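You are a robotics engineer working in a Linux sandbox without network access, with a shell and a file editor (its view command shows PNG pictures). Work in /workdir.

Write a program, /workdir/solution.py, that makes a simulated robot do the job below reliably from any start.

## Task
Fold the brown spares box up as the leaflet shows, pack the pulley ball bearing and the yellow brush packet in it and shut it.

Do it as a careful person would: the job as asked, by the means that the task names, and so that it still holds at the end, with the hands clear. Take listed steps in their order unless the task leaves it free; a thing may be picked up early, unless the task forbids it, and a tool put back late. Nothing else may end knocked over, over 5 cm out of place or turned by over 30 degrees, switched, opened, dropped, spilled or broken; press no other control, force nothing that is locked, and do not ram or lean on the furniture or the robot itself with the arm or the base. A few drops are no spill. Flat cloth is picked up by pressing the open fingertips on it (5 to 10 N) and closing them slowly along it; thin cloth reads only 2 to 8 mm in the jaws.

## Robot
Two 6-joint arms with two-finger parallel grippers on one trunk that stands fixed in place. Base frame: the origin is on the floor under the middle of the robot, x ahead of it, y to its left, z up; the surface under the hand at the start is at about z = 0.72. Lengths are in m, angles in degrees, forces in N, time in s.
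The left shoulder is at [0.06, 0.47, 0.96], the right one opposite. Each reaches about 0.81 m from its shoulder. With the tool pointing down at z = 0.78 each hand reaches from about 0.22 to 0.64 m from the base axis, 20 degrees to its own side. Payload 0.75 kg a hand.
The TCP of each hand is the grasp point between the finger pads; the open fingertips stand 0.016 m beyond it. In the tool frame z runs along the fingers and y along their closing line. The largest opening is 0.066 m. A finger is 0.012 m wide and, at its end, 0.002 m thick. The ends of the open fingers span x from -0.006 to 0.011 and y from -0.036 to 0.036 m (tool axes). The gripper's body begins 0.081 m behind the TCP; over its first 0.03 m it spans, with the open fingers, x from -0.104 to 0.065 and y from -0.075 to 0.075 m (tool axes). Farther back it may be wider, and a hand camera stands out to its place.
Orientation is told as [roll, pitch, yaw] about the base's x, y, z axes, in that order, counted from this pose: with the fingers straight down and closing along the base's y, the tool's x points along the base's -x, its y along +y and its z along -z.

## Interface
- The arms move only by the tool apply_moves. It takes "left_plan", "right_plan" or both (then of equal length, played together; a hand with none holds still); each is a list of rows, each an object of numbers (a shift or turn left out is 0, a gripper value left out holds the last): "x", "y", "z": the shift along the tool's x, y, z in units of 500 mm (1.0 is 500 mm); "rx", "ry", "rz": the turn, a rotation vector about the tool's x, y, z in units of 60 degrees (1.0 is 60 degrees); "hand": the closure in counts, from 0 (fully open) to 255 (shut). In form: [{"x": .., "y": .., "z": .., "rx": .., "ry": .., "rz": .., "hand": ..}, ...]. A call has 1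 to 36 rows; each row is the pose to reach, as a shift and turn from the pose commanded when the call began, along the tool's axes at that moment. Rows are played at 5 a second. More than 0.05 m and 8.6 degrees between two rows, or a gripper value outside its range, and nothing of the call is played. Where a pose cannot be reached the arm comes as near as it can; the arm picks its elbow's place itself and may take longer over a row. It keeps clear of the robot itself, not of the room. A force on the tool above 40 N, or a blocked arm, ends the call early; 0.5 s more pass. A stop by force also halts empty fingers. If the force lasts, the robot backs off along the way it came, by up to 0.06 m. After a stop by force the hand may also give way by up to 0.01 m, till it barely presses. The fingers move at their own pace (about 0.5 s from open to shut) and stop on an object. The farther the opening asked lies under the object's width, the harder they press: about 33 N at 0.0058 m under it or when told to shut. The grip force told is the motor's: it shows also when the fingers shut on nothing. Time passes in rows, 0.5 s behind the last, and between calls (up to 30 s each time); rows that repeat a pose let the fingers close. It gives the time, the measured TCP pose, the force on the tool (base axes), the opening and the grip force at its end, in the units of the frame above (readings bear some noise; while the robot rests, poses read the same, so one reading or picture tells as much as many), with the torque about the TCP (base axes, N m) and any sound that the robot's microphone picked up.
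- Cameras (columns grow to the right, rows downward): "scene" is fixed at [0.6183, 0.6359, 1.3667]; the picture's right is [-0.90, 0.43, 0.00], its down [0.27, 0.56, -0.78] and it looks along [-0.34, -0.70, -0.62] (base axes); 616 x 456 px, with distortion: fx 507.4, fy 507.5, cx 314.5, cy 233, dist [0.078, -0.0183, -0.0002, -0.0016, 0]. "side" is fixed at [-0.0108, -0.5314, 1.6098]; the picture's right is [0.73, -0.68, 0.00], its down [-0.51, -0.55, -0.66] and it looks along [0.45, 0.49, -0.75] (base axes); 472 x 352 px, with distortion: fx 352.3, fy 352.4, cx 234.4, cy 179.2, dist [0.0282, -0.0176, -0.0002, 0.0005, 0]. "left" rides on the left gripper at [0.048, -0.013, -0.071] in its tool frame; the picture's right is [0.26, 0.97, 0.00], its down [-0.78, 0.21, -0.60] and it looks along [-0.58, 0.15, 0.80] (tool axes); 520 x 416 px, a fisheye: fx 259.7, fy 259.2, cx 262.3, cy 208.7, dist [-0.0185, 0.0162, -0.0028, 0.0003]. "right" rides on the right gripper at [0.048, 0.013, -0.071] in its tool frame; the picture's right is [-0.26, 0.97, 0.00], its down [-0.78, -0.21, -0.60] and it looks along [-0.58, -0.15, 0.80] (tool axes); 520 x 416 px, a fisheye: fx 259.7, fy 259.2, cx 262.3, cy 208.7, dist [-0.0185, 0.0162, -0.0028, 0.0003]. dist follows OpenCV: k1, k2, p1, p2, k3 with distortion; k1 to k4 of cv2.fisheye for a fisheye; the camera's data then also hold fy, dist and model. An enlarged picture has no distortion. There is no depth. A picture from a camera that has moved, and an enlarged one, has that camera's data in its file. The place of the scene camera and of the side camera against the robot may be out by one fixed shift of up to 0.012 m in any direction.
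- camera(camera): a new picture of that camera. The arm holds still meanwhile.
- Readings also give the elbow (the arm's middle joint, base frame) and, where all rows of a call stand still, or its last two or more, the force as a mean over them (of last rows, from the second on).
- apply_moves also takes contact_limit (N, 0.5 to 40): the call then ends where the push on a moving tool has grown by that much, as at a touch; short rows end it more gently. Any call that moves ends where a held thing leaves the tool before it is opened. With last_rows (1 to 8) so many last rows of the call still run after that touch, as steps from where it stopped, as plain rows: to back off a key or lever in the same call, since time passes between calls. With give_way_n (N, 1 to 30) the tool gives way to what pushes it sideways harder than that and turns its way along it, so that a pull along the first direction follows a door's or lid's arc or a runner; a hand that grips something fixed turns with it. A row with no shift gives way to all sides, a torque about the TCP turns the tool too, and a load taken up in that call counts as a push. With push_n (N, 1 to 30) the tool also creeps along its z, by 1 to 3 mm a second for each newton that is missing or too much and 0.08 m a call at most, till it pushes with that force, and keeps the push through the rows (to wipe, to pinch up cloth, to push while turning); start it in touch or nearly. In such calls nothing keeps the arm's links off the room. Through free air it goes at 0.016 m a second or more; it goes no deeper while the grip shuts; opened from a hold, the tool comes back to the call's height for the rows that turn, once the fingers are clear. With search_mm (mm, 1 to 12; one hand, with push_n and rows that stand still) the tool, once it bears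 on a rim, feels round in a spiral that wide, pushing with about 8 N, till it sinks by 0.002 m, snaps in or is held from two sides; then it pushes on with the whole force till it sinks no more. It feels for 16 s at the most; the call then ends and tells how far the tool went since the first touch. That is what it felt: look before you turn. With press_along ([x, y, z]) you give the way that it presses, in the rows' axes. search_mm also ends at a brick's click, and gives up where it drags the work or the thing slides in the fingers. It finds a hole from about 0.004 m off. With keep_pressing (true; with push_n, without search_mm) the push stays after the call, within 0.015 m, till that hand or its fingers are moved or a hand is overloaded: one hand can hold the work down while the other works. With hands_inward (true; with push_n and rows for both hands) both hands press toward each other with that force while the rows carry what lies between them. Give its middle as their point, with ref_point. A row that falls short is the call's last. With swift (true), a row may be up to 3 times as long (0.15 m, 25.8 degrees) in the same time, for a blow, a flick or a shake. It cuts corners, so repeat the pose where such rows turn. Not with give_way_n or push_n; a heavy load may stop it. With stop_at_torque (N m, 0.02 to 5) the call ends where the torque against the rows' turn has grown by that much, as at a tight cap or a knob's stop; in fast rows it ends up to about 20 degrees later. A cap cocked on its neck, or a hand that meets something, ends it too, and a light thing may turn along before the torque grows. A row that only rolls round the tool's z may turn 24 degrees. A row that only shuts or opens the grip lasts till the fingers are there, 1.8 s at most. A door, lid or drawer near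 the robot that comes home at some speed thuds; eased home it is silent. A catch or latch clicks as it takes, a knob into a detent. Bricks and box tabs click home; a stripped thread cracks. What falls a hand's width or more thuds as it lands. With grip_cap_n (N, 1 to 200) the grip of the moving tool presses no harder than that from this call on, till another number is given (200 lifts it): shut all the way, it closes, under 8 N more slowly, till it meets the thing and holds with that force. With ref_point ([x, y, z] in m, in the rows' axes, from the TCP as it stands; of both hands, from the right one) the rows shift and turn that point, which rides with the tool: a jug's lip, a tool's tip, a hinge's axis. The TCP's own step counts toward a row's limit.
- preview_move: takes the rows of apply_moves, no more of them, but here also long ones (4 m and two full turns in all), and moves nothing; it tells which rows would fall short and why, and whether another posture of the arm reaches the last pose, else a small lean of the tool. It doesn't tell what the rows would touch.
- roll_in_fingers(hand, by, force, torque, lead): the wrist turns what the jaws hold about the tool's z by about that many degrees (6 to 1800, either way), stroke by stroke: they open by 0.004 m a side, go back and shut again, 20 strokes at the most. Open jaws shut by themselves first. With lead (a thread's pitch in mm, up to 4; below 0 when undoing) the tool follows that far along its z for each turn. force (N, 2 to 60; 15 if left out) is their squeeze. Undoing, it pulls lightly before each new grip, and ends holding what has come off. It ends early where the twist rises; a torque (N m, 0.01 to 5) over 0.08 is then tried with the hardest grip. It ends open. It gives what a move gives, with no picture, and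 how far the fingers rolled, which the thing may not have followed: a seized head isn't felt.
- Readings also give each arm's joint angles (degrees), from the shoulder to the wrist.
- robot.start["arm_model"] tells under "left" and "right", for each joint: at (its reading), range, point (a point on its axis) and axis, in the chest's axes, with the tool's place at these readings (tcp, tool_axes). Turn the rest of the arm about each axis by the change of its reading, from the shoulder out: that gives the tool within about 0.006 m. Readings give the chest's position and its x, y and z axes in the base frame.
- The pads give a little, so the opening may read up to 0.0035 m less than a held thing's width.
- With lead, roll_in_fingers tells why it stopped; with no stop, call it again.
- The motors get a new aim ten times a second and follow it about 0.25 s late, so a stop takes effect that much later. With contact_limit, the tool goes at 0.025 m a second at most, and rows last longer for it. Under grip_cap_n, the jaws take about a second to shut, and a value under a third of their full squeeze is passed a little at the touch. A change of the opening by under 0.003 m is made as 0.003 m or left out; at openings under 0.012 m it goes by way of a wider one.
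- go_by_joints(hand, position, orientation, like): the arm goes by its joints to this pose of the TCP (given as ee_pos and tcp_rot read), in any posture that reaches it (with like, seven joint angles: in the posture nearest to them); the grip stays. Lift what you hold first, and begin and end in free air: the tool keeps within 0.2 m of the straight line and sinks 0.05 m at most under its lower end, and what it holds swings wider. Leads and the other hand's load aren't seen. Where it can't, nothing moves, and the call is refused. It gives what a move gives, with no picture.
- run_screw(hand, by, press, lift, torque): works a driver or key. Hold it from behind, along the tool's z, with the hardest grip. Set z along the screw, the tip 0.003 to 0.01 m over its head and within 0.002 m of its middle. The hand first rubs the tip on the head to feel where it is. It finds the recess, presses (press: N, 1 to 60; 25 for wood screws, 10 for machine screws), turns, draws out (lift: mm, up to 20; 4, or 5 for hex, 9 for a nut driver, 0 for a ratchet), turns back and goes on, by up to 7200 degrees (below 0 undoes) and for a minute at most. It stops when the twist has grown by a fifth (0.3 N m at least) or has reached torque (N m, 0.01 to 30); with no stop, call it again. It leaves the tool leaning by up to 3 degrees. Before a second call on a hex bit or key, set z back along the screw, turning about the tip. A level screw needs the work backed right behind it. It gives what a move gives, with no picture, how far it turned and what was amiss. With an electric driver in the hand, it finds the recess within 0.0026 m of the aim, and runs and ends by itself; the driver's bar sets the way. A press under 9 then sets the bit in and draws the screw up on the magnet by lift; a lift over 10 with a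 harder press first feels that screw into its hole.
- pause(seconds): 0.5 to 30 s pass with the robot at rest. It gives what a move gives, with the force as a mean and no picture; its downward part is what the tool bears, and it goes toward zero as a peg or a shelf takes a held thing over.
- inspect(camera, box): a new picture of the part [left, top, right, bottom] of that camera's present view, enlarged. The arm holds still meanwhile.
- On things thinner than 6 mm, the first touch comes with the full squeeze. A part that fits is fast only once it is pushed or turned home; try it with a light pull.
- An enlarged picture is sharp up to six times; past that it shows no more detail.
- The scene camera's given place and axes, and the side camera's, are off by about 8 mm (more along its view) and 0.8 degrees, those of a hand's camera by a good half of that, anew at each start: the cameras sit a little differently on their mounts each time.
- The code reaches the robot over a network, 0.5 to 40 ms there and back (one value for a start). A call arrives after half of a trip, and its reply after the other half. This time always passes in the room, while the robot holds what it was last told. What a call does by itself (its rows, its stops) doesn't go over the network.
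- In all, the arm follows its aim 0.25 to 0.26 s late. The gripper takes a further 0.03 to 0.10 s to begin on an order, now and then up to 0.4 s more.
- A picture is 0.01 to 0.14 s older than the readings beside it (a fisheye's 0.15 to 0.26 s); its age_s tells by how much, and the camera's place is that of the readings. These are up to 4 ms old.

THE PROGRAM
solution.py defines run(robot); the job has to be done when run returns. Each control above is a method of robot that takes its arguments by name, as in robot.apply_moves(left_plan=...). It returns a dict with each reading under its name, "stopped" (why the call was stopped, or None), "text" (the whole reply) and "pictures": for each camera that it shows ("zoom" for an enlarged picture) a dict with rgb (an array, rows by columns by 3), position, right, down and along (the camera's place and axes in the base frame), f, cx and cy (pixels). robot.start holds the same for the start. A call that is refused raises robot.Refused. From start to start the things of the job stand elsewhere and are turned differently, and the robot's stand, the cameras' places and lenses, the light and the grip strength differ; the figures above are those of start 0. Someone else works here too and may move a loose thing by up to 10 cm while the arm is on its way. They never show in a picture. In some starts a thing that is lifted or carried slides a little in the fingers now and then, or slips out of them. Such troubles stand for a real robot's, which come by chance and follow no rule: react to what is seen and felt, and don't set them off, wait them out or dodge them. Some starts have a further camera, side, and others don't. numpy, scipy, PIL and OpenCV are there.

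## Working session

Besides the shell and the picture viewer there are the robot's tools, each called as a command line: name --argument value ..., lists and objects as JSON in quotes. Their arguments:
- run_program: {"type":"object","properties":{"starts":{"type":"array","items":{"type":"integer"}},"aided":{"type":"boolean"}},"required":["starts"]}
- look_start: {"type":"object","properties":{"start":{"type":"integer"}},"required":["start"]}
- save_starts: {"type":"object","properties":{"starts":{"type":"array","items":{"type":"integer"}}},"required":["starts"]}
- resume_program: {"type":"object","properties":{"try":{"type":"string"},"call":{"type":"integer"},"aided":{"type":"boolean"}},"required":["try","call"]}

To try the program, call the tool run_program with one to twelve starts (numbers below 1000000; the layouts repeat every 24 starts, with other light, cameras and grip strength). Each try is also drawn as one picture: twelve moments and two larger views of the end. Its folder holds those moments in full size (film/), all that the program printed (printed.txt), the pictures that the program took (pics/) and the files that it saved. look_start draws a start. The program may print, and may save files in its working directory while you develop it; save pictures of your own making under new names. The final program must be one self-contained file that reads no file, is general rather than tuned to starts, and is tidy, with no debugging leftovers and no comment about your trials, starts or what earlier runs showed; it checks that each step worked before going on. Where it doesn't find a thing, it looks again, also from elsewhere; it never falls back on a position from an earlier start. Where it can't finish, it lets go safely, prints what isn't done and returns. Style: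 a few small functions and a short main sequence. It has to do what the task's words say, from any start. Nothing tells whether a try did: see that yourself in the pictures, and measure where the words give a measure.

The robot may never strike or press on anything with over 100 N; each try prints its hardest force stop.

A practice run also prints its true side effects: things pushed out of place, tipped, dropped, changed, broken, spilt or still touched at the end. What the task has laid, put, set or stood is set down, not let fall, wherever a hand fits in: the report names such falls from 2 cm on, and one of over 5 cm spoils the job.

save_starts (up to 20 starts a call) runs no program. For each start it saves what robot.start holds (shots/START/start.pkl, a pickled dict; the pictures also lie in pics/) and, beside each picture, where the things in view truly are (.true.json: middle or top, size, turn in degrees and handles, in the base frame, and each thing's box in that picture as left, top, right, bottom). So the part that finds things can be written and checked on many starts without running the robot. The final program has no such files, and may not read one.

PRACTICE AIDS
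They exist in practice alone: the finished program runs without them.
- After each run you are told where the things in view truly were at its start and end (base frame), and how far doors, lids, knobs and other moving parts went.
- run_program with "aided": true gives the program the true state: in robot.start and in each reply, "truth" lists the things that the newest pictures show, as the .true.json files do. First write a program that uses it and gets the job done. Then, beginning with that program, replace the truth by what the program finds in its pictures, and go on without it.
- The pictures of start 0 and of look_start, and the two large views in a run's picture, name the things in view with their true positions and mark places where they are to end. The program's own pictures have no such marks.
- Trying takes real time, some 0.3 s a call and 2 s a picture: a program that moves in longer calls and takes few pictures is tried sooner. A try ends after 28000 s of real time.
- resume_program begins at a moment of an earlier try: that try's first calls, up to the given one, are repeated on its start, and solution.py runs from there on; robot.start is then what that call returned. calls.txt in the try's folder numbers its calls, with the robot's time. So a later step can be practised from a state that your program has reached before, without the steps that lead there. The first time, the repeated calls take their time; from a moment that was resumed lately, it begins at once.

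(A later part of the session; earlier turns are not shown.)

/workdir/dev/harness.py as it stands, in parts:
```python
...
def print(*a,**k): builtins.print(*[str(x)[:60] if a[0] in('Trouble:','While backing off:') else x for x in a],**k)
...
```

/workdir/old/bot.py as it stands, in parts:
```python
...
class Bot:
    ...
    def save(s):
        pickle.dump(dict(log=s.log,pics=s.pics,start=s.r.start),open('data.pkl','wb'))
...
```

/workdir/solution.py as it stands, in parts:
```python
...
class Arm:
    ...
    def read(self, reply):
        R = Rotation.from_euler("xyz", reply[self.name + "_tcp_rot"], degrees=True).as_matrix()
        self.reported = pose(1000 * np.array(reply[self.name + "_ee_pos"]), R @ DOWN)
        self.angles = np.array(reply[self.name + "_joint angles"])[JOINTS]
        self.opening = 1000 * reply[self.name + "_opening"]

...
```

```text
truly, at the end (base frame, m): brown spares box middle [0.31, -0.006, 0.721], turned -13.0 degrees; pulley ball bearing middle [0.28, 0.019, 0.734], turned 177.0 degrees; brown spares box inside top [0.31, -0.004, 0.723], turned -13.0 degrees; yellow brush packet middle [0.338, -0.016, 0.734], turned -133.0 degrees; brown spares box wall top middle [0.297, -0.063, 0.761], turned to 82.5 degrees (shut 90.0, open 0.0); brown spares box right front ear middle [0.353, -0.075, 0.741], turned to 89.5 degrees (shut 90.0, open 0.0); brown spares box front wall middle [0.296, -0.066, 0.741], turned to 89.3 degrees (shut 90.0, open 0.0); brown spares box inner wall middle [0.298, -0.059, 0.742], turned to 96.4 degrees (shut 90.0, open 0.0); brown spares box lid flap middle [0.299, -0.055, 0.745], turned to 85.7 degrees (shut 90.0, open 0.0); brown spares box back wall middle [0.323, 0.055, 0.741], turned to 86.8 degrees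 (shut 90.0, open 0.0); brown spares box left back ear middle [0.264, 0.064, 0.741], turned to 89.4 degrees (shut 90.0, open 0.0); brown spares box right back ear middle [0.38, 0.038, 0.741], turned to 89.2 degrees (shut 90.0, open 0.0); brown spares box left front ear middle [0.241, -0.05, 0.741], turned to 89.5 degrees (shut 90.0, open 0.0); brown spares box right side middle [0.389, -0.024, 0.741], turned to 89.6 degrees (shut 90.0, open 0.0); brown spares box right lid wing middle [0.385, -0.018, 0.746], turned to 93.1 degrees (shut 90.0, open 0.0); brown spares box lid middle [0.311, 0.001, 0.76], turned to 93.6 degrees (shut 90.0, open 0.0)
truly, parts that move: brown spares box left back ear turns from 90 (shut) to 0 (open) degrees: 0 at the start, -28.2 to 150.4 on the way, 89.4 at the end; brown spares box left lid wing turns from 90 (shut) to 0 (open) degrees: 0 at the start, 0 to 161.5 on the way, 94.9 at the end; brown spares box left side turns from 90 (shut) to 0 (open) degrees: 0 at the start, -0.1 to 146.5 on the way, 89 at the end; brown spares box back wall turns from 90 (shut) to 0 (open) degrees: -0 at the start, -0.2 to 90.8 on the way, 86.8 at the end; brown spares box lid turns from 90 (shut) to 0 (open) degrees: -0 at the start, -0.2 to 93.6 on the way, 93.6 at the end; brown spares box lid flap turns from 90 (shut) to 0 (open) degrees: 0 at the start, 0 to 109.8 on the way, 85.7 at the end; brown spares box left front ear turns from 90 (shut) to 0 (open) degrees: -0 at the start, -28.3 to 150.1 on the way, 89.5 at the end; brown spares box right side turns from 90 (shut) to 0 (open) degrees: 0 at the start, -0.1 to 146.6 on the way, 89.6 at the end
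The box is folded, packed and shut.

start 162: the program ran to its end; ended at 1226 s after 597 calls; force stops 0; side effects: none; picture: runs/088_start162/film.png
truly, at the start (base frame, m): brown spares box middle [0.429, 0.135, 0.721], turned -61.0 degrees; pulley ball bearing middle [0.359, 0.318, 0.731], turned -130.0 degrees; brown spares box inside top [0.43, 0.136, 0.723], turned -61.0 degrees; yellow brush packet middle [0.489, -0.146, 0.731], turned -177.0 degrees; brown spares box left back ear middle [0.45, 0.262, 0.721], turned to 0.0 degrees (shut 90.0, open 0.0); brown spares box left side middle [0.38, 0.224, 0.721], turned to 0.0 degrees (shut 90.0, open 0.0); brown spares box left lid wing middle [0.524, 0.292, 0.721], turned to 0.0 degrees (shut 90.0, open 0.0); brown spares box left front ear middle [0.308, 0.184, 0.721], turned to -0.0 degrees (shut 90.0, open 0.0); brown spares box back wall middle [0.5, 0.175, 0.721], turned to -0.0 degrees (shut 90.0, open 0.0); brown spares box right front ear middle [0.406, 0.007, 0.721], turned to -0.0 degrees (shut 90.0, open 0.0); brown spares box lid middle [0.566, 0.212, 0.721], turned to -0.0 degrees (shut 90.0, open 0.0); brown spares box front wall middle [0.358, 0.096, 0.721], turned to -0.0 degrees (shut 90.0, open 0.0); brown spares box inner wall middle [0.318, 0.074, 0.721], turned to 0.0 degrees (shut 90.0, open 0.0); brown spares box wall top middle [0.338, 0.085, 0.721], turned to -0.0 degrees (shut 90.0, open 0.0); brown spares box right side middle [0.478, 0.047, 0.721], turned to 0.0 degrees (shut 90.0, open 0.0); brown spares box lid flap middle [0.629, 0.246, 0.721], turned to 0.0 degrees (shut 90.0, open 0.0)
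truly, at the end (base frame, m): brown spares box middle [0.309, -0.009, 0.721], turned -13.0 degrees; pulley ball bearing middle [0.283, 0.017, 0.734], turned -40.0 degrees; brown spares box inside top [0.309, -0.008, 0.723], turned -13.0 degrees; brown spares box wall top middle [0.295, -0.066, 0.761], turned to 83.1 degrees (shut 90.0, open 0.0); brown spares box right front ear middle [0.351, -0.079, 0.741], turned to 89.5 degrees (shut 90.0, open 0.0); brown spares box front wall middle [0.295, -0.07, 0.741], turned to 89.2 degrees (shut 90.0, open 0.0); brown spares box inner wall middle [0.296, -0.063, 0.742], turned to 95.8 degrees (shut 90.0, open 0.0); brown spares box lid flap middle [0.297, -0.058, 0.746], turned to 86.1 degrees (shut 90.0, open 0.0); brown spares box back wall middle [0.323, 0.052, 0.741], turned to 86.7 degrees (shut 90.0, open 0.0); brown spares box left back ear middle [0.264, 0.061, 0.741], turned to 89.3 degrees (shut 90.0, open 0.0); brown spares box left front ear middle [0.239, -0.053, 0.741], turned to 89.5 degrees (shut 90.0, open 0.0); brown spares box right back ear middle [0.379, 0.034, 0.741], turned to 89.2 degrees (shut 90.0, open 0.0); brown spares box right side middle [0.388, -0.028, 0.741], turned to 89.6 degrees (shut 90.0, open 0.0); brown spares box right lid wing middle [0.384, -0.022, 0.746], turned to 91.1 degrees (shut 90.0, open 0.0); brown spares box lid middle [0.31, -0.002, 0.761], turned to 93.1 degrees (shut 90.0, open 0.0); brown spares box left lid wing middle [0.236, 0.012, 0.746], turned to 94.9 degrees (shut 90.0, open 0.0)
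truly, parts that move: brown spares box left back ear turns from 90 (shut) to 0 (open) degrees: 0 at the start, -30.8 to 150.2 on the way, 89.3 at the end; brown spares box left side turns from 90 (shut) to 0 (open) degrees: 0 at the start, 0 to 147.1 on the way, 88.9 at the end; brown spares box left lid wing turns from 90 (shut) to 0 (open) degrees: 0 at the start, 0 to 161.7 on the way, 94.9 at the end; brown spares box left front ear turns from 90 (shut) to 0 (open) degrees: -0 at the start, -30.9 to 149 on the way, 89.5 at the end; brown spares box back wall turns from 90 (shut) to 0 (open) degrees: -0 at the start, -0.3 to 90.8 on the way, 86.7 at the end; brown spares box right front ear turns from 90 (shut) to 0 (open) degrees: -0 at the start, -27.9 to 149.6 on the way, 89.5 at the end; brown spares box lid turns from 90 (shut) to 0 (open) degrees: -0 at the start, -0.2 to 93.1 on the way, 93.1 at the end; brown spares box front wall turns from 90 (shut) to 0 (open) degrees: -0 at the start, -0.4 to 90.7 on the way, 89.2 at the end
The box is folded, packed and shut.

start 163: the program ran to its end; ended at 1267 s after 630 calls; force stops 0; side effects: none; picture: runs/088_start163/film.png
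truly, at the start (base frame, m): brown spares box middle [0.399, -0.019, 0.721], turned -9.0 degrees; pulley ball bearing middle [0.325, 0.305, 0.731], turned 34.0 degrees; brown spares box inside top [0.399, -0.018, 0.723], turned -9.0 degrees; yellow brush packet middle [0.377, -0.205, 0.731], turned -129.0 degrees; brown spares box wall top middle [0.382, -0.122, 0.721], turned to -0.0 degrees (shut 90.0, open 0.0); brown spares box inner wall middle [0.378, -0.144, 0.721], turned to 0.0 degrees (shut 90.0, open 0.0); brown spares box front wall middle [0.386, -0.1, 0.721], turned to -0.0 degrees (shut 90.0, open 0.0); brown spares box right front ear middle [0.485, -0.117, 0.721], turned to -0.0 degrees (shut 90.0, open 0.0); brown spares box left front ear middle [0.286, -0.084, 0.721], turned to -0.0 degrees (shut 90.0, open 0.0); brown spares box right side middle [0.499, -0.036, 0.721], turned to 0.0 degrees (shut 90.0, open 0.0); brown spares box left side middle [0.299, -0.003, 0.721], turned to 0.0 degrees (shut 90.0, open 0.0); brown spares box back wall middle [0.412, 0.061, 0.721], turned to -0.0 degrees (shut 90.0, open 0.0); brown spares box right back ear middle [0.512, 0.044, 0.721], turned to 0.0 degrees (shut 90.0, open 0.0); brown spares box left lid wing middle [0.335, 0.153, 0.721], turned to 0.0 degrees (shut 90.0, open 0.0); brown spares box left back ear middle [0.313, 0.077, 0.721], turned to 0.0 degrees (shut 90.0, open 0.0); brown spares box lid flap middle [0.436, 0.206, 0.721], turned to 0.0 degrees (shut 90.0, open 0.0)
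truly, at the end (base frame, m): brown spares box middle [0.306, -0.01, 0.721], turned -13.0 degrees; pulley ball bearing middle [0.281, 0.017, 0.734], turned 124.0 degrees; brown spares box inside top [0.306, -0.008, 0.723], turned -13.0 degrees; yellow brush packet middle [0.341, -0.017, 0.734], turned -94.0 degrees; brown spares box right front ear middle [0.348, -0.08, 0.741], turned to 89.5 degrees (shut 90.0, open 0.0); brown spares box wall top middle [0.292, -0.067, 0.761], turned to 82.7 degrees (shut 90.0, open 0.0); brown spares box front wall middle [0.292, -0.07, 0.741], turned to 89.3 degrees (shut 90.0, open 0.0); brown spares box inner wall middle [0.293, -0.063, 0.742], turned to 96.2 degrees (shut 90.0, open 0.0); brown spares box lid flap middle [0.294, -0.059, 0.745], turned to 85.8 degrees (shut 90.0, open 0.0); brown spares box back wall middle [0.32, 0.051, 0.741], turned to 86.8 degrees (shut 90.0, open 0.0); brown spares box left back ear middle [0.261, 0.061, 0.741], turned to 89.4 degrees (shut 90.0, open 0.0); brown spares box left front ear middle [0.236, -0.053, 0.741], turned to 89.5 degrees (shut 90.0, open 0.0); brown spares box right side middle [0.385, -0.028, 0.741], turned to 89.6 degrees (shut 90.0, open 0.0); brown spares box right lid wing middle [0.381, -0.023, 0.746], turned to 92.0 degrees (shut 90.0, open 0.0); brown spares box right back ear middle [0.377, 0.034, 0.741], turned to 89.2 degrees (shut 90.0, open 0.0); leaflet middle [0.703, -0.237, 0.853], turned -87.0 degrees
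truly, parts that move: brown spares box wall top turns from 90 (shut) to 0 (open) degrees: -0 at the start, -0 to 99.8 on the way, 82.7 at the end; brown spares box inner wall turns from 90 (shut) to 0 (open) degrees: 0 at the start, 0 to 115.9 on the way, 96.2 at the end; brown spares box front wall turns from 90 (shut) to 0 (open) degrees: -0 at the start, -0.4 to 90.8 on the way, 89.3 at the end; brown spares box right front ear turns from 90 (shut) to 0 (open) degrees: -0 at the start, -27.4 to 149.7 on the way, 89.5 at the end; brown spares box left front ear turns from 90 (shut) to 0 (open) degrees: -0 at the start, -27.9 to 150.1 on the way, 89.5 at the end; brown spares box right side turns from 90 (shut) to 0 (open) degrees: 0 at the start, -0.1 to 145.7 on the way, 89.6 at the end; brown spares box left side turns from 90 (shut) to 0 (open) degrees: 0 at the start, -0.1 to 145.9 on the way, 89 at the end; brown spares box back wall turns from 90 (shut) to 0 (open) degrees: -0 at the start, -0.2 to 90.8 on the way, 86.8 at the end
The box is folded, packed and shut.

start 164: the program ran to its end; ended at 1161 s after 570 calls; force stops 0; side effects: none; picture: runs/088_start164/film.png
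truly, at the start (base frame, m): brown spares box middle [0.377, -0.039, 0.721], turned -81.0 degrees; pulley ball bearing middle [0.497, 0.169, 0.731], turned 68.0 degrees; brown spares box inside top [0.379, -0.039, 0.723], turned -81.0 degrees; yellow brush packet middle [0.464, -0.188, 0.731], turned -21.0 degrees; brown spares box right front ear middle [0.311, -0.151, 0.721], turned to -0.0 degrees (shut 90.0, open 0.0); brown spares box right side middle [0.393, -0.139, 0.721], turned to 0.0 degrees (shut 90.0, open 0.0); brown spares box right back ear middle [0.472, -0.126, 0.721], turned to 0.0 degrees (shut 90.0, open 0.0); brown spares box front wall middle [0.297, -0.052, 0.721], turned to -0.0 degrees (shut 90.0, open 0.0); brown spares box wall top middle [0.274, -0.055, 0.721], turned to -0.0 degrees (shut 90.0, open 0.0); brown spares box inner wall middle [0.252, -0.059, 0.721], turned to 0.0 degrees (shut 90.0, open 0.0); brown spares box left side middle [0.361, 0.061, 0.721], turned to 0.0 degrees (shut 90.0, open 0.0); brown spares box left front ear middle [0.28, 0.048, 0.721], turned to -0.0 degrees (shut 90.0, open 0.0); brown spares box back wall middle [0.457, -0.027, 0.721], turned to -0.0 degrees (shut 90.0, open 0.0); brown spares box left back ear middle [0.441, 0.073, 0.721], turned to 0.0 degrees (shut 90.0, open 0.0); brown spares box right lid wing middle [0.549, -0.105, 0.721], turned to 0.0 degrees (shut 90.0, open 0.0); brown spares box left lid wing middle [0.521, 0.076, 0.721], turned to 0.0 degrees (shut 90.0, open 0.0)
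truly, at the end (base frame, m): brown spares box middle [0.306, -0.011, 0.721], turned -16.0 degrees; pulley ball bearing middle [0.274, 0.017, 0.734], turned 153.0 degrees; brown spares box inside top [0.307, -0.01, 0.723], turned -16.0 degrees; yellow brush packet middle [0.331, -0.017, 0.734], turned 116.0 degrees; brown spares box wall top middle [0.29, -0.068, 0.761], turned to 82.6 degrees (shut 90.0, open 0.0); leaflet middle [0.658, -0.425, 0.853], turned -90.0 degrees; brown spares box front wall middle [0.289, -0.071, 0.741], turned to 89.3 degrees (shut 90.0, open 0.0); brown spares box inner wall middle [0.291, -0.064, 0.742], turned to 96.2 degrees (shut 90.0, open 0.0); brown spares box lid flap middle [0.292, -0.06, 0.745], turned to 86.0 degrees (shut 90.0, open 0.0); brown spares box left back ear middle [0.266, 0.062, 0.741], turned to 89.3 degrees (shut 90.0, open 0.0); brown spares box back wall middle [0.324, 0.049, 0.741], turned to 86.7 degrees (shut 90.0, open 0.0); brown spares box right side middle [0.385, -0.034, 0.741], turned to 88.9 degrees (shut 90.0, open 0.0); brown spares box right lid wing middle [0.382, -0.029, 0.746], turned to 90.0 degrees (shut 90.0, open 0.0); brown spares box left front ear middle [0.235, -0.051, 0.741], turned to 89.5 degrees (shut 90.0, open 0.0); brown spares box lid middle [0.308, -0.005, 0.761], turned to 93.2 degrees (shut 90.0, open 0.0); brown spares box left lid wing middle [0.235, 0.014, 0.746], turned to 95.8 degrees (shut 90.0, open 0.0)
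truly, parts that move: brown spares box right front ear turns from 90 (shut) to 0 (open) degrees: -0 at the start, -25.4 to 150.2 on the way, 89.5 at the end; brown spares box right side turns from 90 (shut) to 0 (open) degrees: 0 at the start, -0.1 to 145 on the way, 88.9 at the end; brown spares box right back ear turns from 90 (shut) to 0 (open) degrees: 0 at the start, -25.4 to 150.7 on the way, 89.2 at the end; brown spares box front wall turns from 90 (shut) to 0 (open) degrees: -0 at the start, -0.3 to 90.8 on the way, 89.3 at the end; brown spares box wall top turns from 90 (shut) to 0 (open) degrees: -0 at the start, -0 to 97.8 on the way, 82.6 at the end; brown spares box inner wall turns from 90 (shut) to 0 (open) degrees: 0 at the start, 0 to 111.7 on the way, 96.2 at the end; brown spares box left side turns from 90 (shut) to 0 (open) degrees: 0 at the start, -0.1 to 148.3 on the way, 88.9 at the end; brown spares box left front ear turns from 90 (shut) to 0 (open) degrees: -0 at the start, -36.1 to 149.7 on the way, 89.5 at the end
The box is folded, packed and shut.

start 165: the program ran to its end; ended at 1209 s after 597 calls; force stops 0; side effects: none; picture: runs/088_start165/film.png
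truly, at the start (base frame, m): brown spares box middle [0.377, 0.069, 0.721], turned -61.0 degrees; pulley ball bearing middle [0.311, 0.265, 0.731], turned -132.0 degrees; brown spares box inside top [0.379, 0.07, 0.723], turned -61.0 degrees; yellow brush packet middle [0.549, -0.236, 0.731], turned -103.0 degrees; brown spares box left side middle [0.328, 0.158, 0.721], turned to 0.0 degrees (shut 90.0, open 0.0); brown spares box left front ear middle [0.256, 0.118, 0.721], turned to -0.0 degrees (shut 90.0, open 0.0); brown spares box left back ear middle [0.399, 0.196, 0.721], turned to 0.0 degrees (shut 90.0, open 0.0); brown spares box front wall middle [0.306, 0.03, 0.721], turned to -0.0 degrees (shut 90.0, open 0.0); brown spares box back wall middle [0.448, 0.108, 0.721], turned to -0.0 degrees (shut 90.0, open 0.0); brown spares box wall top middle [0.286, 0.019, 0.721], turned to -0.0 degrees (shut 90.0, open 0.0); brown spares box inner wall middle [0.266, 0.008, 0.721], turned to 0.0 degrees (shut 90.0, open 0.0); brown spares box left lid wing middle [0.473, 0.226, 0.721], turned to 0.0 degrees (shut 90.0, open 0.0); brown spares box lid middle [0.515, 0.144, 0.721], turned to -0.0 degrees (shut 90.0, open 0.0); brown spares box right side middle [0.426, -0.02, 0.721], turned to 0.0 degrees (shut 90.0, open 0.0); brown spares box right front ear middle [0.353, -0.059, 0.721], turned to -0.0 degrees (shut 90.0, open 0.0); brown spares box right back ear middle [0.496, 0.019, 0.721], turned to 0.0 degrees (shut 90.0, open 0.0)
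truly, at the end (base frame, m): brown spares box middle [0.31, -0.019, 0.721], turned -13.0 degrees; pulley ball bearing middle [0.286, 0.011, 0.734], turned -44.0 degrees; brown spares box inside top [0.311, -0.017, 0.723], turned -13.0 degrees; yellow brush packet middle [0.339, -0.029, 0.734], turned 37.0 degrees; brown spares box wall top middle [0.297, -0.076, 0.761], turned to 82.8 degrees (shut 90.0, open 0.0); brown spares box right front ear middle [0.352, -0.089, 0.741], turned to 89.5 degrees (shut 90.0, open 0.0); brown spares box front wall middle [0.296, -0.079, 0.741], turned to 89.3 degrees (shut 90.0, open 0.0); brown spares box inner wall middle [0.298, -0.072, 0.742], turned to 96.1 degrees (shut 90.0, open 0.0); brown spares box lid flap middle [0.299, -0.068, 0.746], turned to 86.4 degrees (shut 90.0, open 0.0); brown spares box back wall middle [0.325, 0.042, 0.741], turned to 86.7 degrees (shut 90.0, open 0.0); brown spares box left back ear middle [0.266, 0.052, 0.741], turned to 89.3 degrees (shut 90.0, open 0.0); brown spares box left front ear middle [0.241, -0.063, 0.741], turned to 89.5 degrees (shut 90.0, open 0.0); brown spares box right side middle [0.389, -0.038, 0.741], turned to 90.6 degrees (shut 90.0, open 0.0); brown spares box right lid wing middle [0.386, -0.033, 0.747], turned to 91.0 degrees (shut 90.0, open 0.0); brown spares box right back ear middle [0.381, 0.024, 0.741], turned to 89.3 degrees (shut 90.0, open 0.0); brown spares box lid middle [0.312, -0.012, 0.761], turned to 92.8 degrees (shut 90.0, open 0.0)
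truly, parts that move: brown spares box left side turns from 90 (shut) to 0 (open) degrees: 0 at the start, 0 to 146.3 on the way, 88.9 at the end; brown spares box left front ear turns from 90 (shut) to 0 (open) degrees: -0 at the start, -27.9 to 150.1 on the way, 89.5 at the end; brown spares box left back ear turns from 90 (shut) to 0 (open) degrees: 0 at the start, -27.9 to 150.5 on the way, 89.3 at the end; brown spares box front wall turns from 90 (shut) to 0 (open) degrees: -0 at the start, -0.2 to 90.8 on the way, 89.3 at the end; brown spares box back wall turns from 90 (shut) to 0 (open) degrees: -0 at the start, -0.2 to 90.8 on the way, 86.7 at the end; brown spares box wall top turns from 90 (shut) to 0 (open) degrees: -0 at the start, -0 to 101.2 on the way, 82.8 at the end; brown spares box inner wall turns from 90 (shut) to 0 (open) degrees: 0 at the start, 0 to 113 on the way, 96.1 at the end; brown spares box left lid wing turns from 90 (shut) to 0 (open) degrees: 0 at the start, 0 to 160.3 on the way, 94 at the end
The box is folded, packed and shut.
```

```bash
cd /workdir && cmp solution.py old/final_087.py && echo same && wc solution.py && python3 -c "import ast;ast.parse(open('solution.py').read());print('ok')" && grep -n "open(\|imwrite\|truth\|pickle" solution.py | head; ls runs/088_start156 runs/088_start162; ls runs/088_start156/pics | tail -20; ls runs/088_start162/pics | tail -20; cat runs/088_start156/printed.txt | tail -20; cat runs/088_start162/printed.txt | tail -20
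```

```text
same
 1441  8861 68086 solution.py
ok
runs/088_start156:
calls.txt
film
film.png
pics
printed.txt
solution.py

runs/088_start162:
calls.txt
film
film.png
pics
printed.txt
solution.py
563_right.json
563_right.png
574_left.json
574_left.png
576_right.json
576_right.png
579_left.json
579_left.png
589_left.json
589_left.png
591_right.json
591_right.png
609_left.json
609_left.png
611_right.json
611_right.png
659_left.json
659_left.png
661_right.json
661_right.png
552_right.json
552_right.png
563_left.json
563_left.png
565_right.json
565_right.png
568_left.json
568_left.png
578_left.json
578_left.png
580_right.json
580_right.png
598_left.json
598_left.png
600_right.json
600_right.png
651_left.json
651_left.png
653_right.json
653_right.png
The box is folded, packed and shut.
The box is folded, packed and shut.
```

```bash
cd /workdir && python3 - <<'E'
from PIL import Image, ImageDraw
import glob,os
for s in (156,162):
    fs=sorted(glob.glob(f'runs/088_start{s}/pics/*.png'))[-12:]
    W,H=520,416
    im=Image.new('RGB',(W*4,H*3))
    for i,f in enumerate(fs):
        p=Image.open(f).convert('RGB').resize((W,H))
        ImageDraw.Draw(p).text((5,5),os.path.basename(f),fill=(255,255,0))
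        im.paste(p,((i%4)*W,(i//4)*H))
    im.save(f'/tmp/chk_{s}.png')
E
```

```text
(no output)
```

View /tmp/chk_156.png

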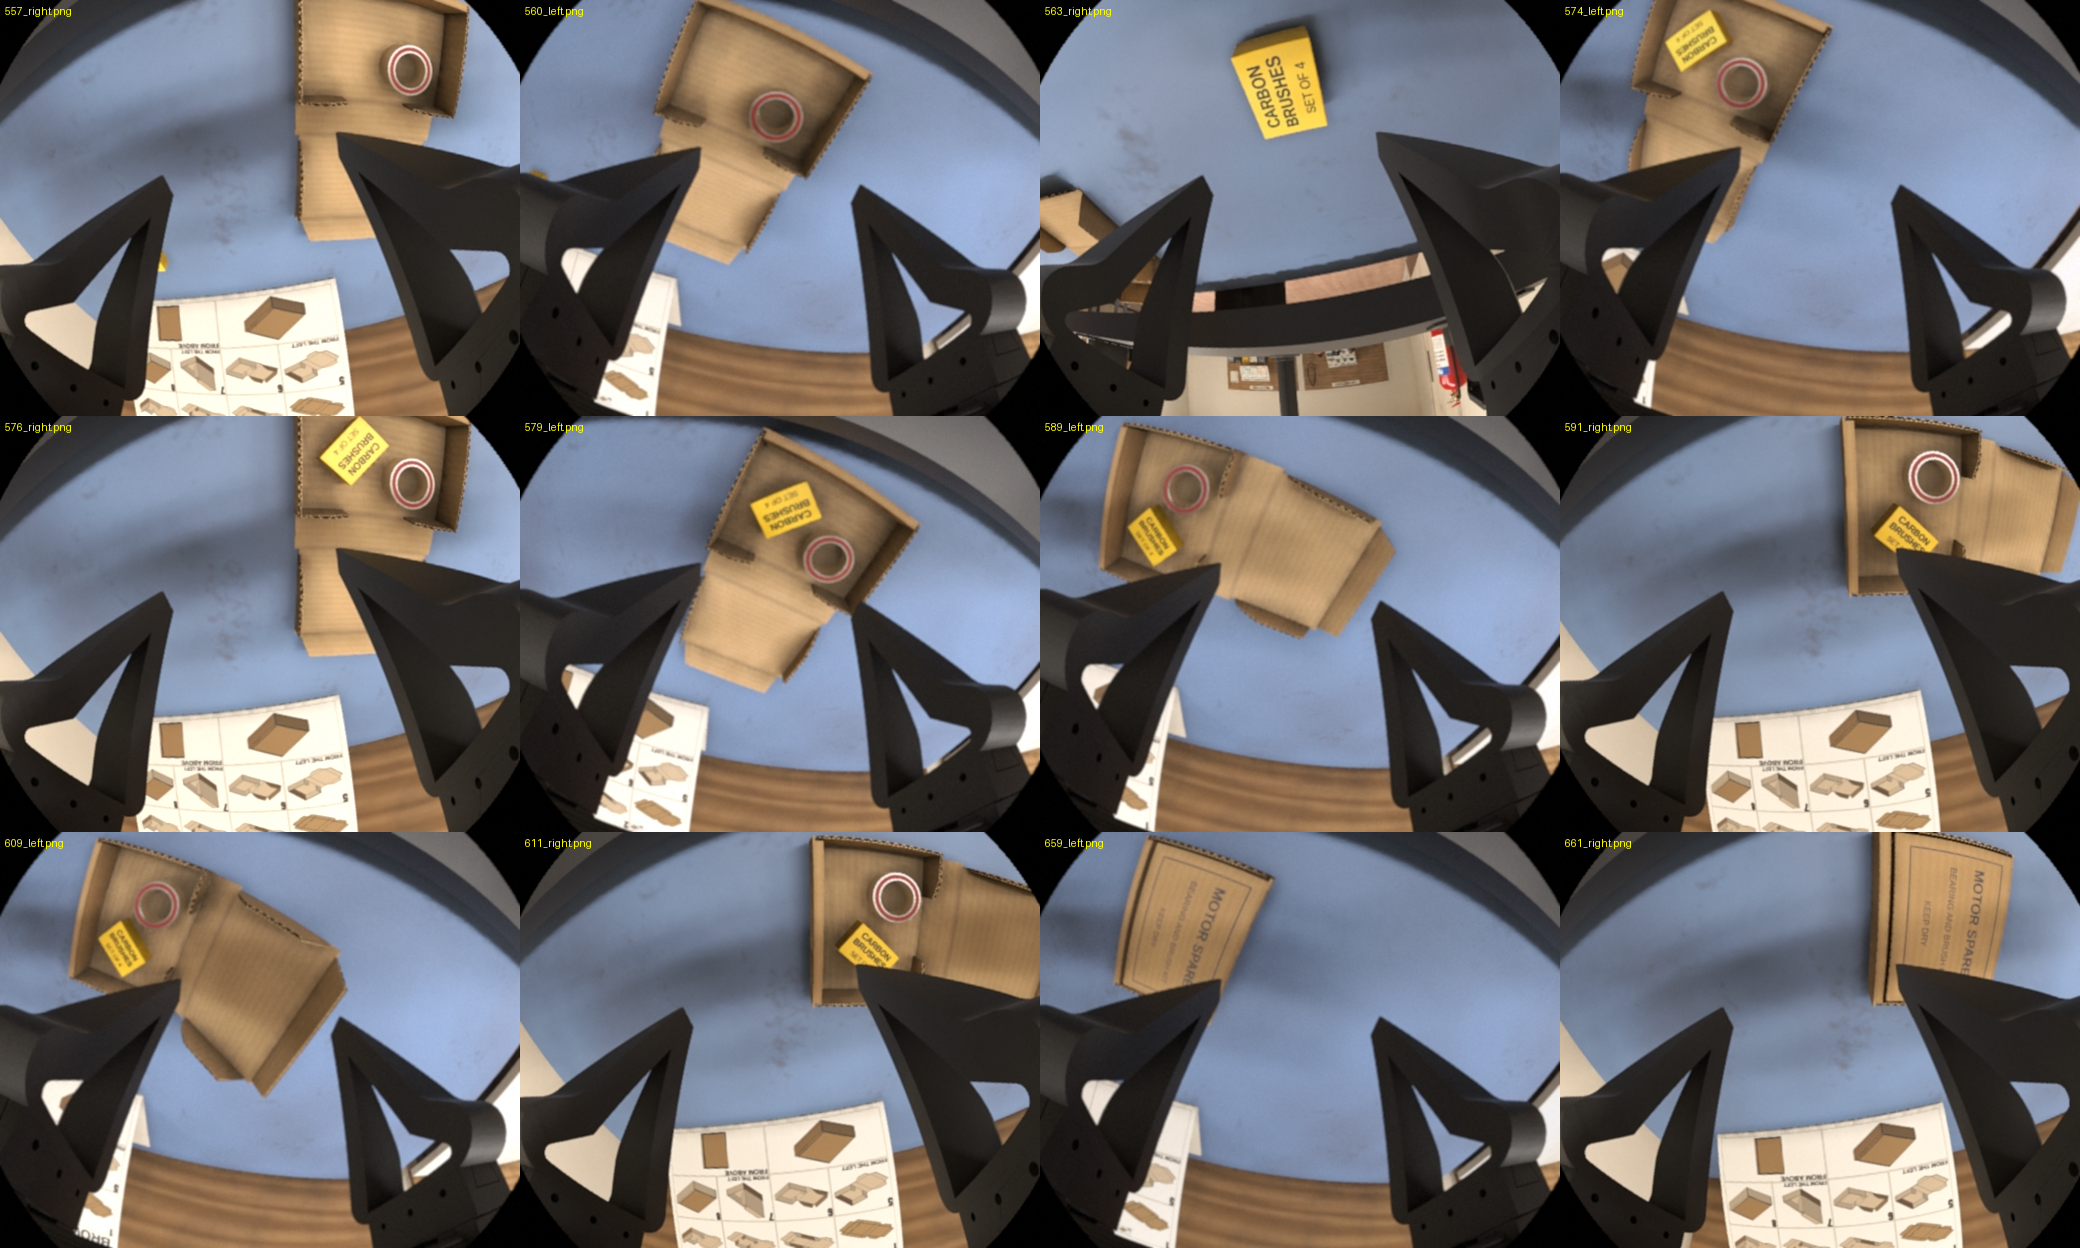

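View /tmp/chk_162.png

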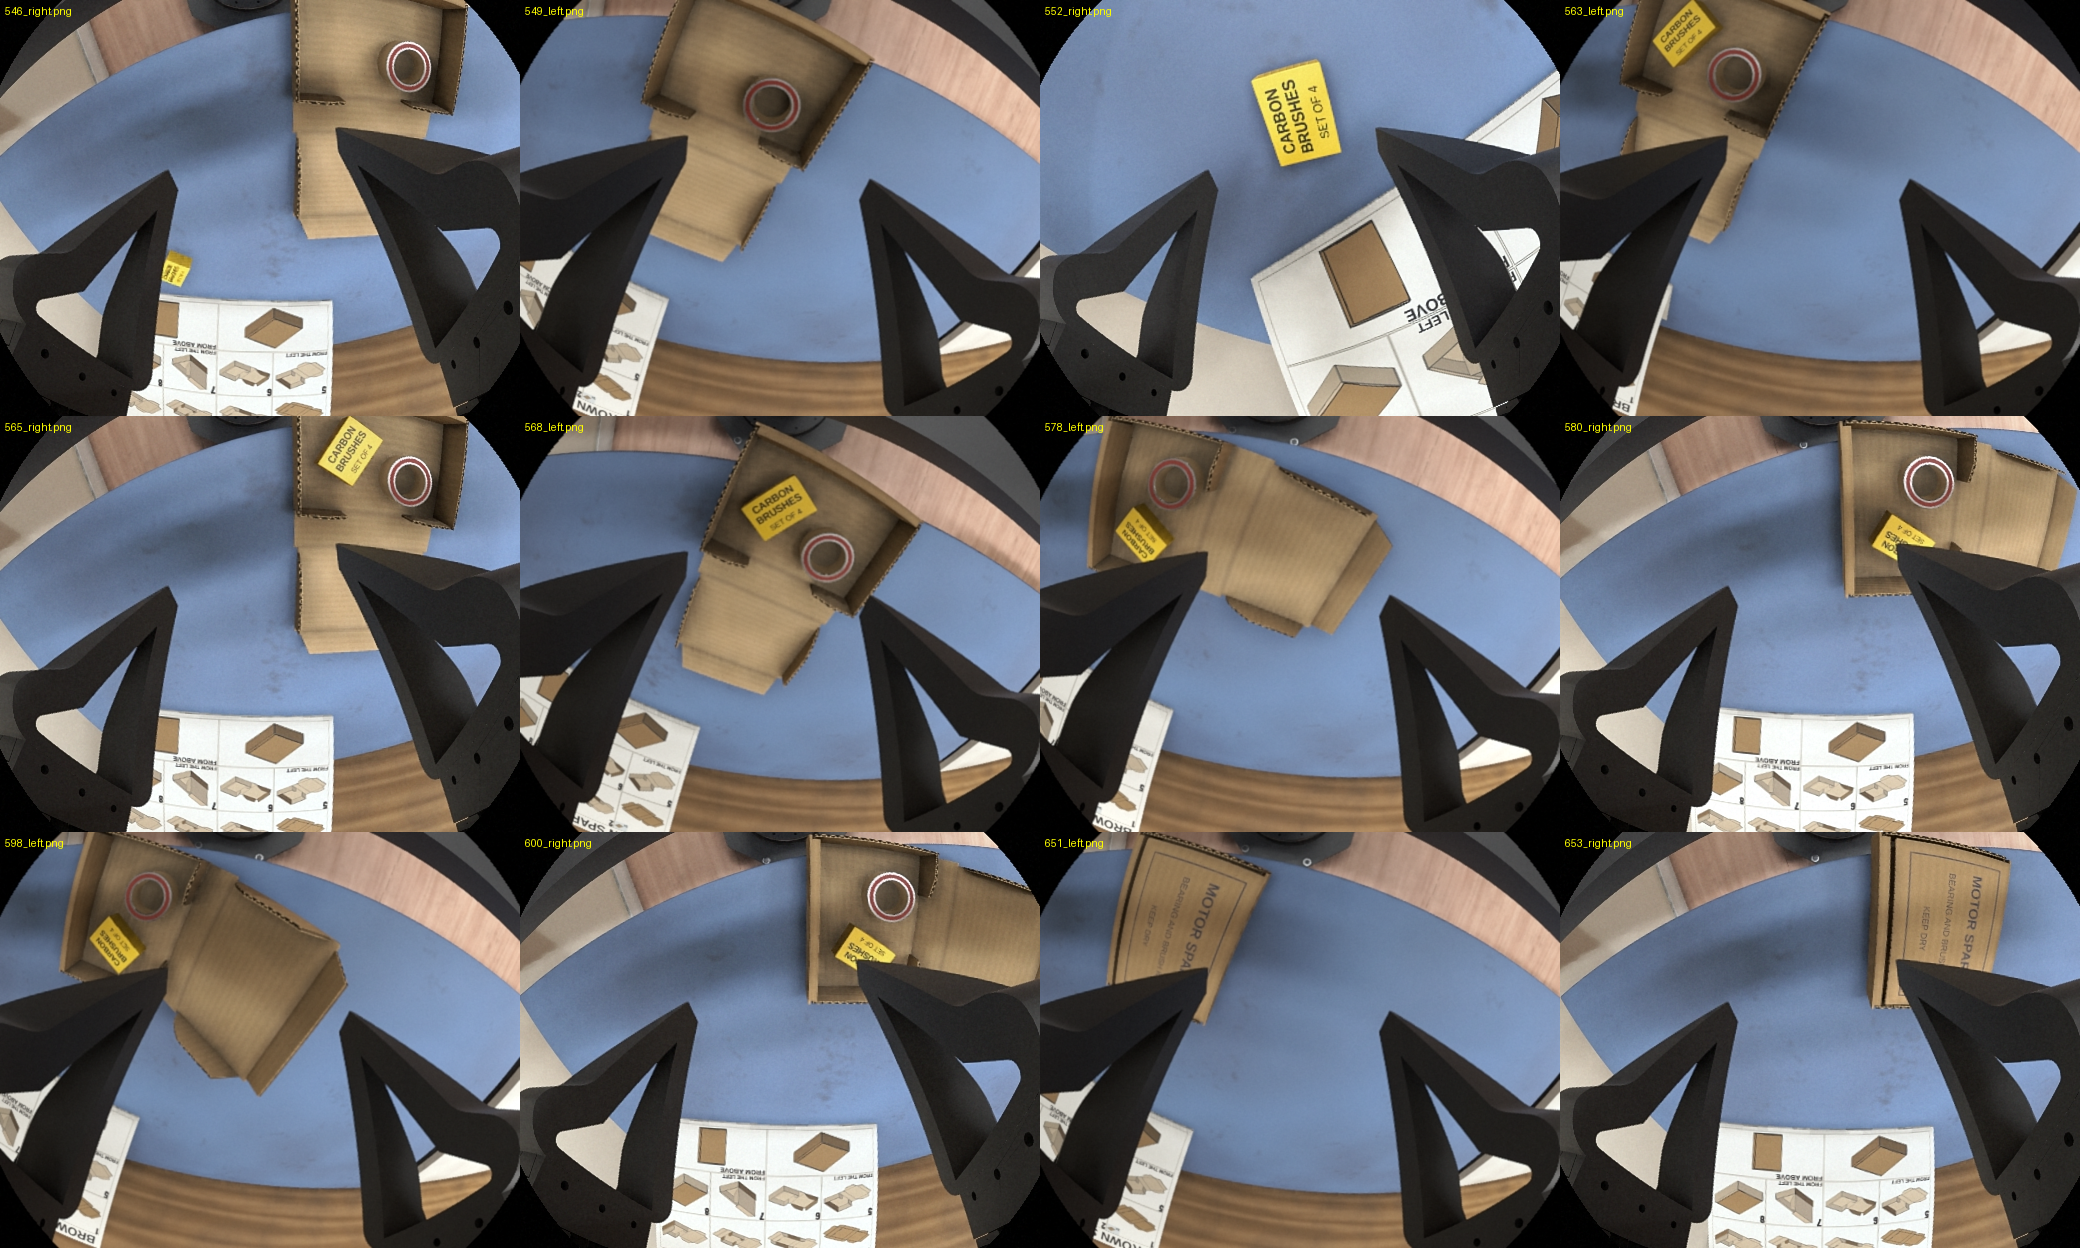

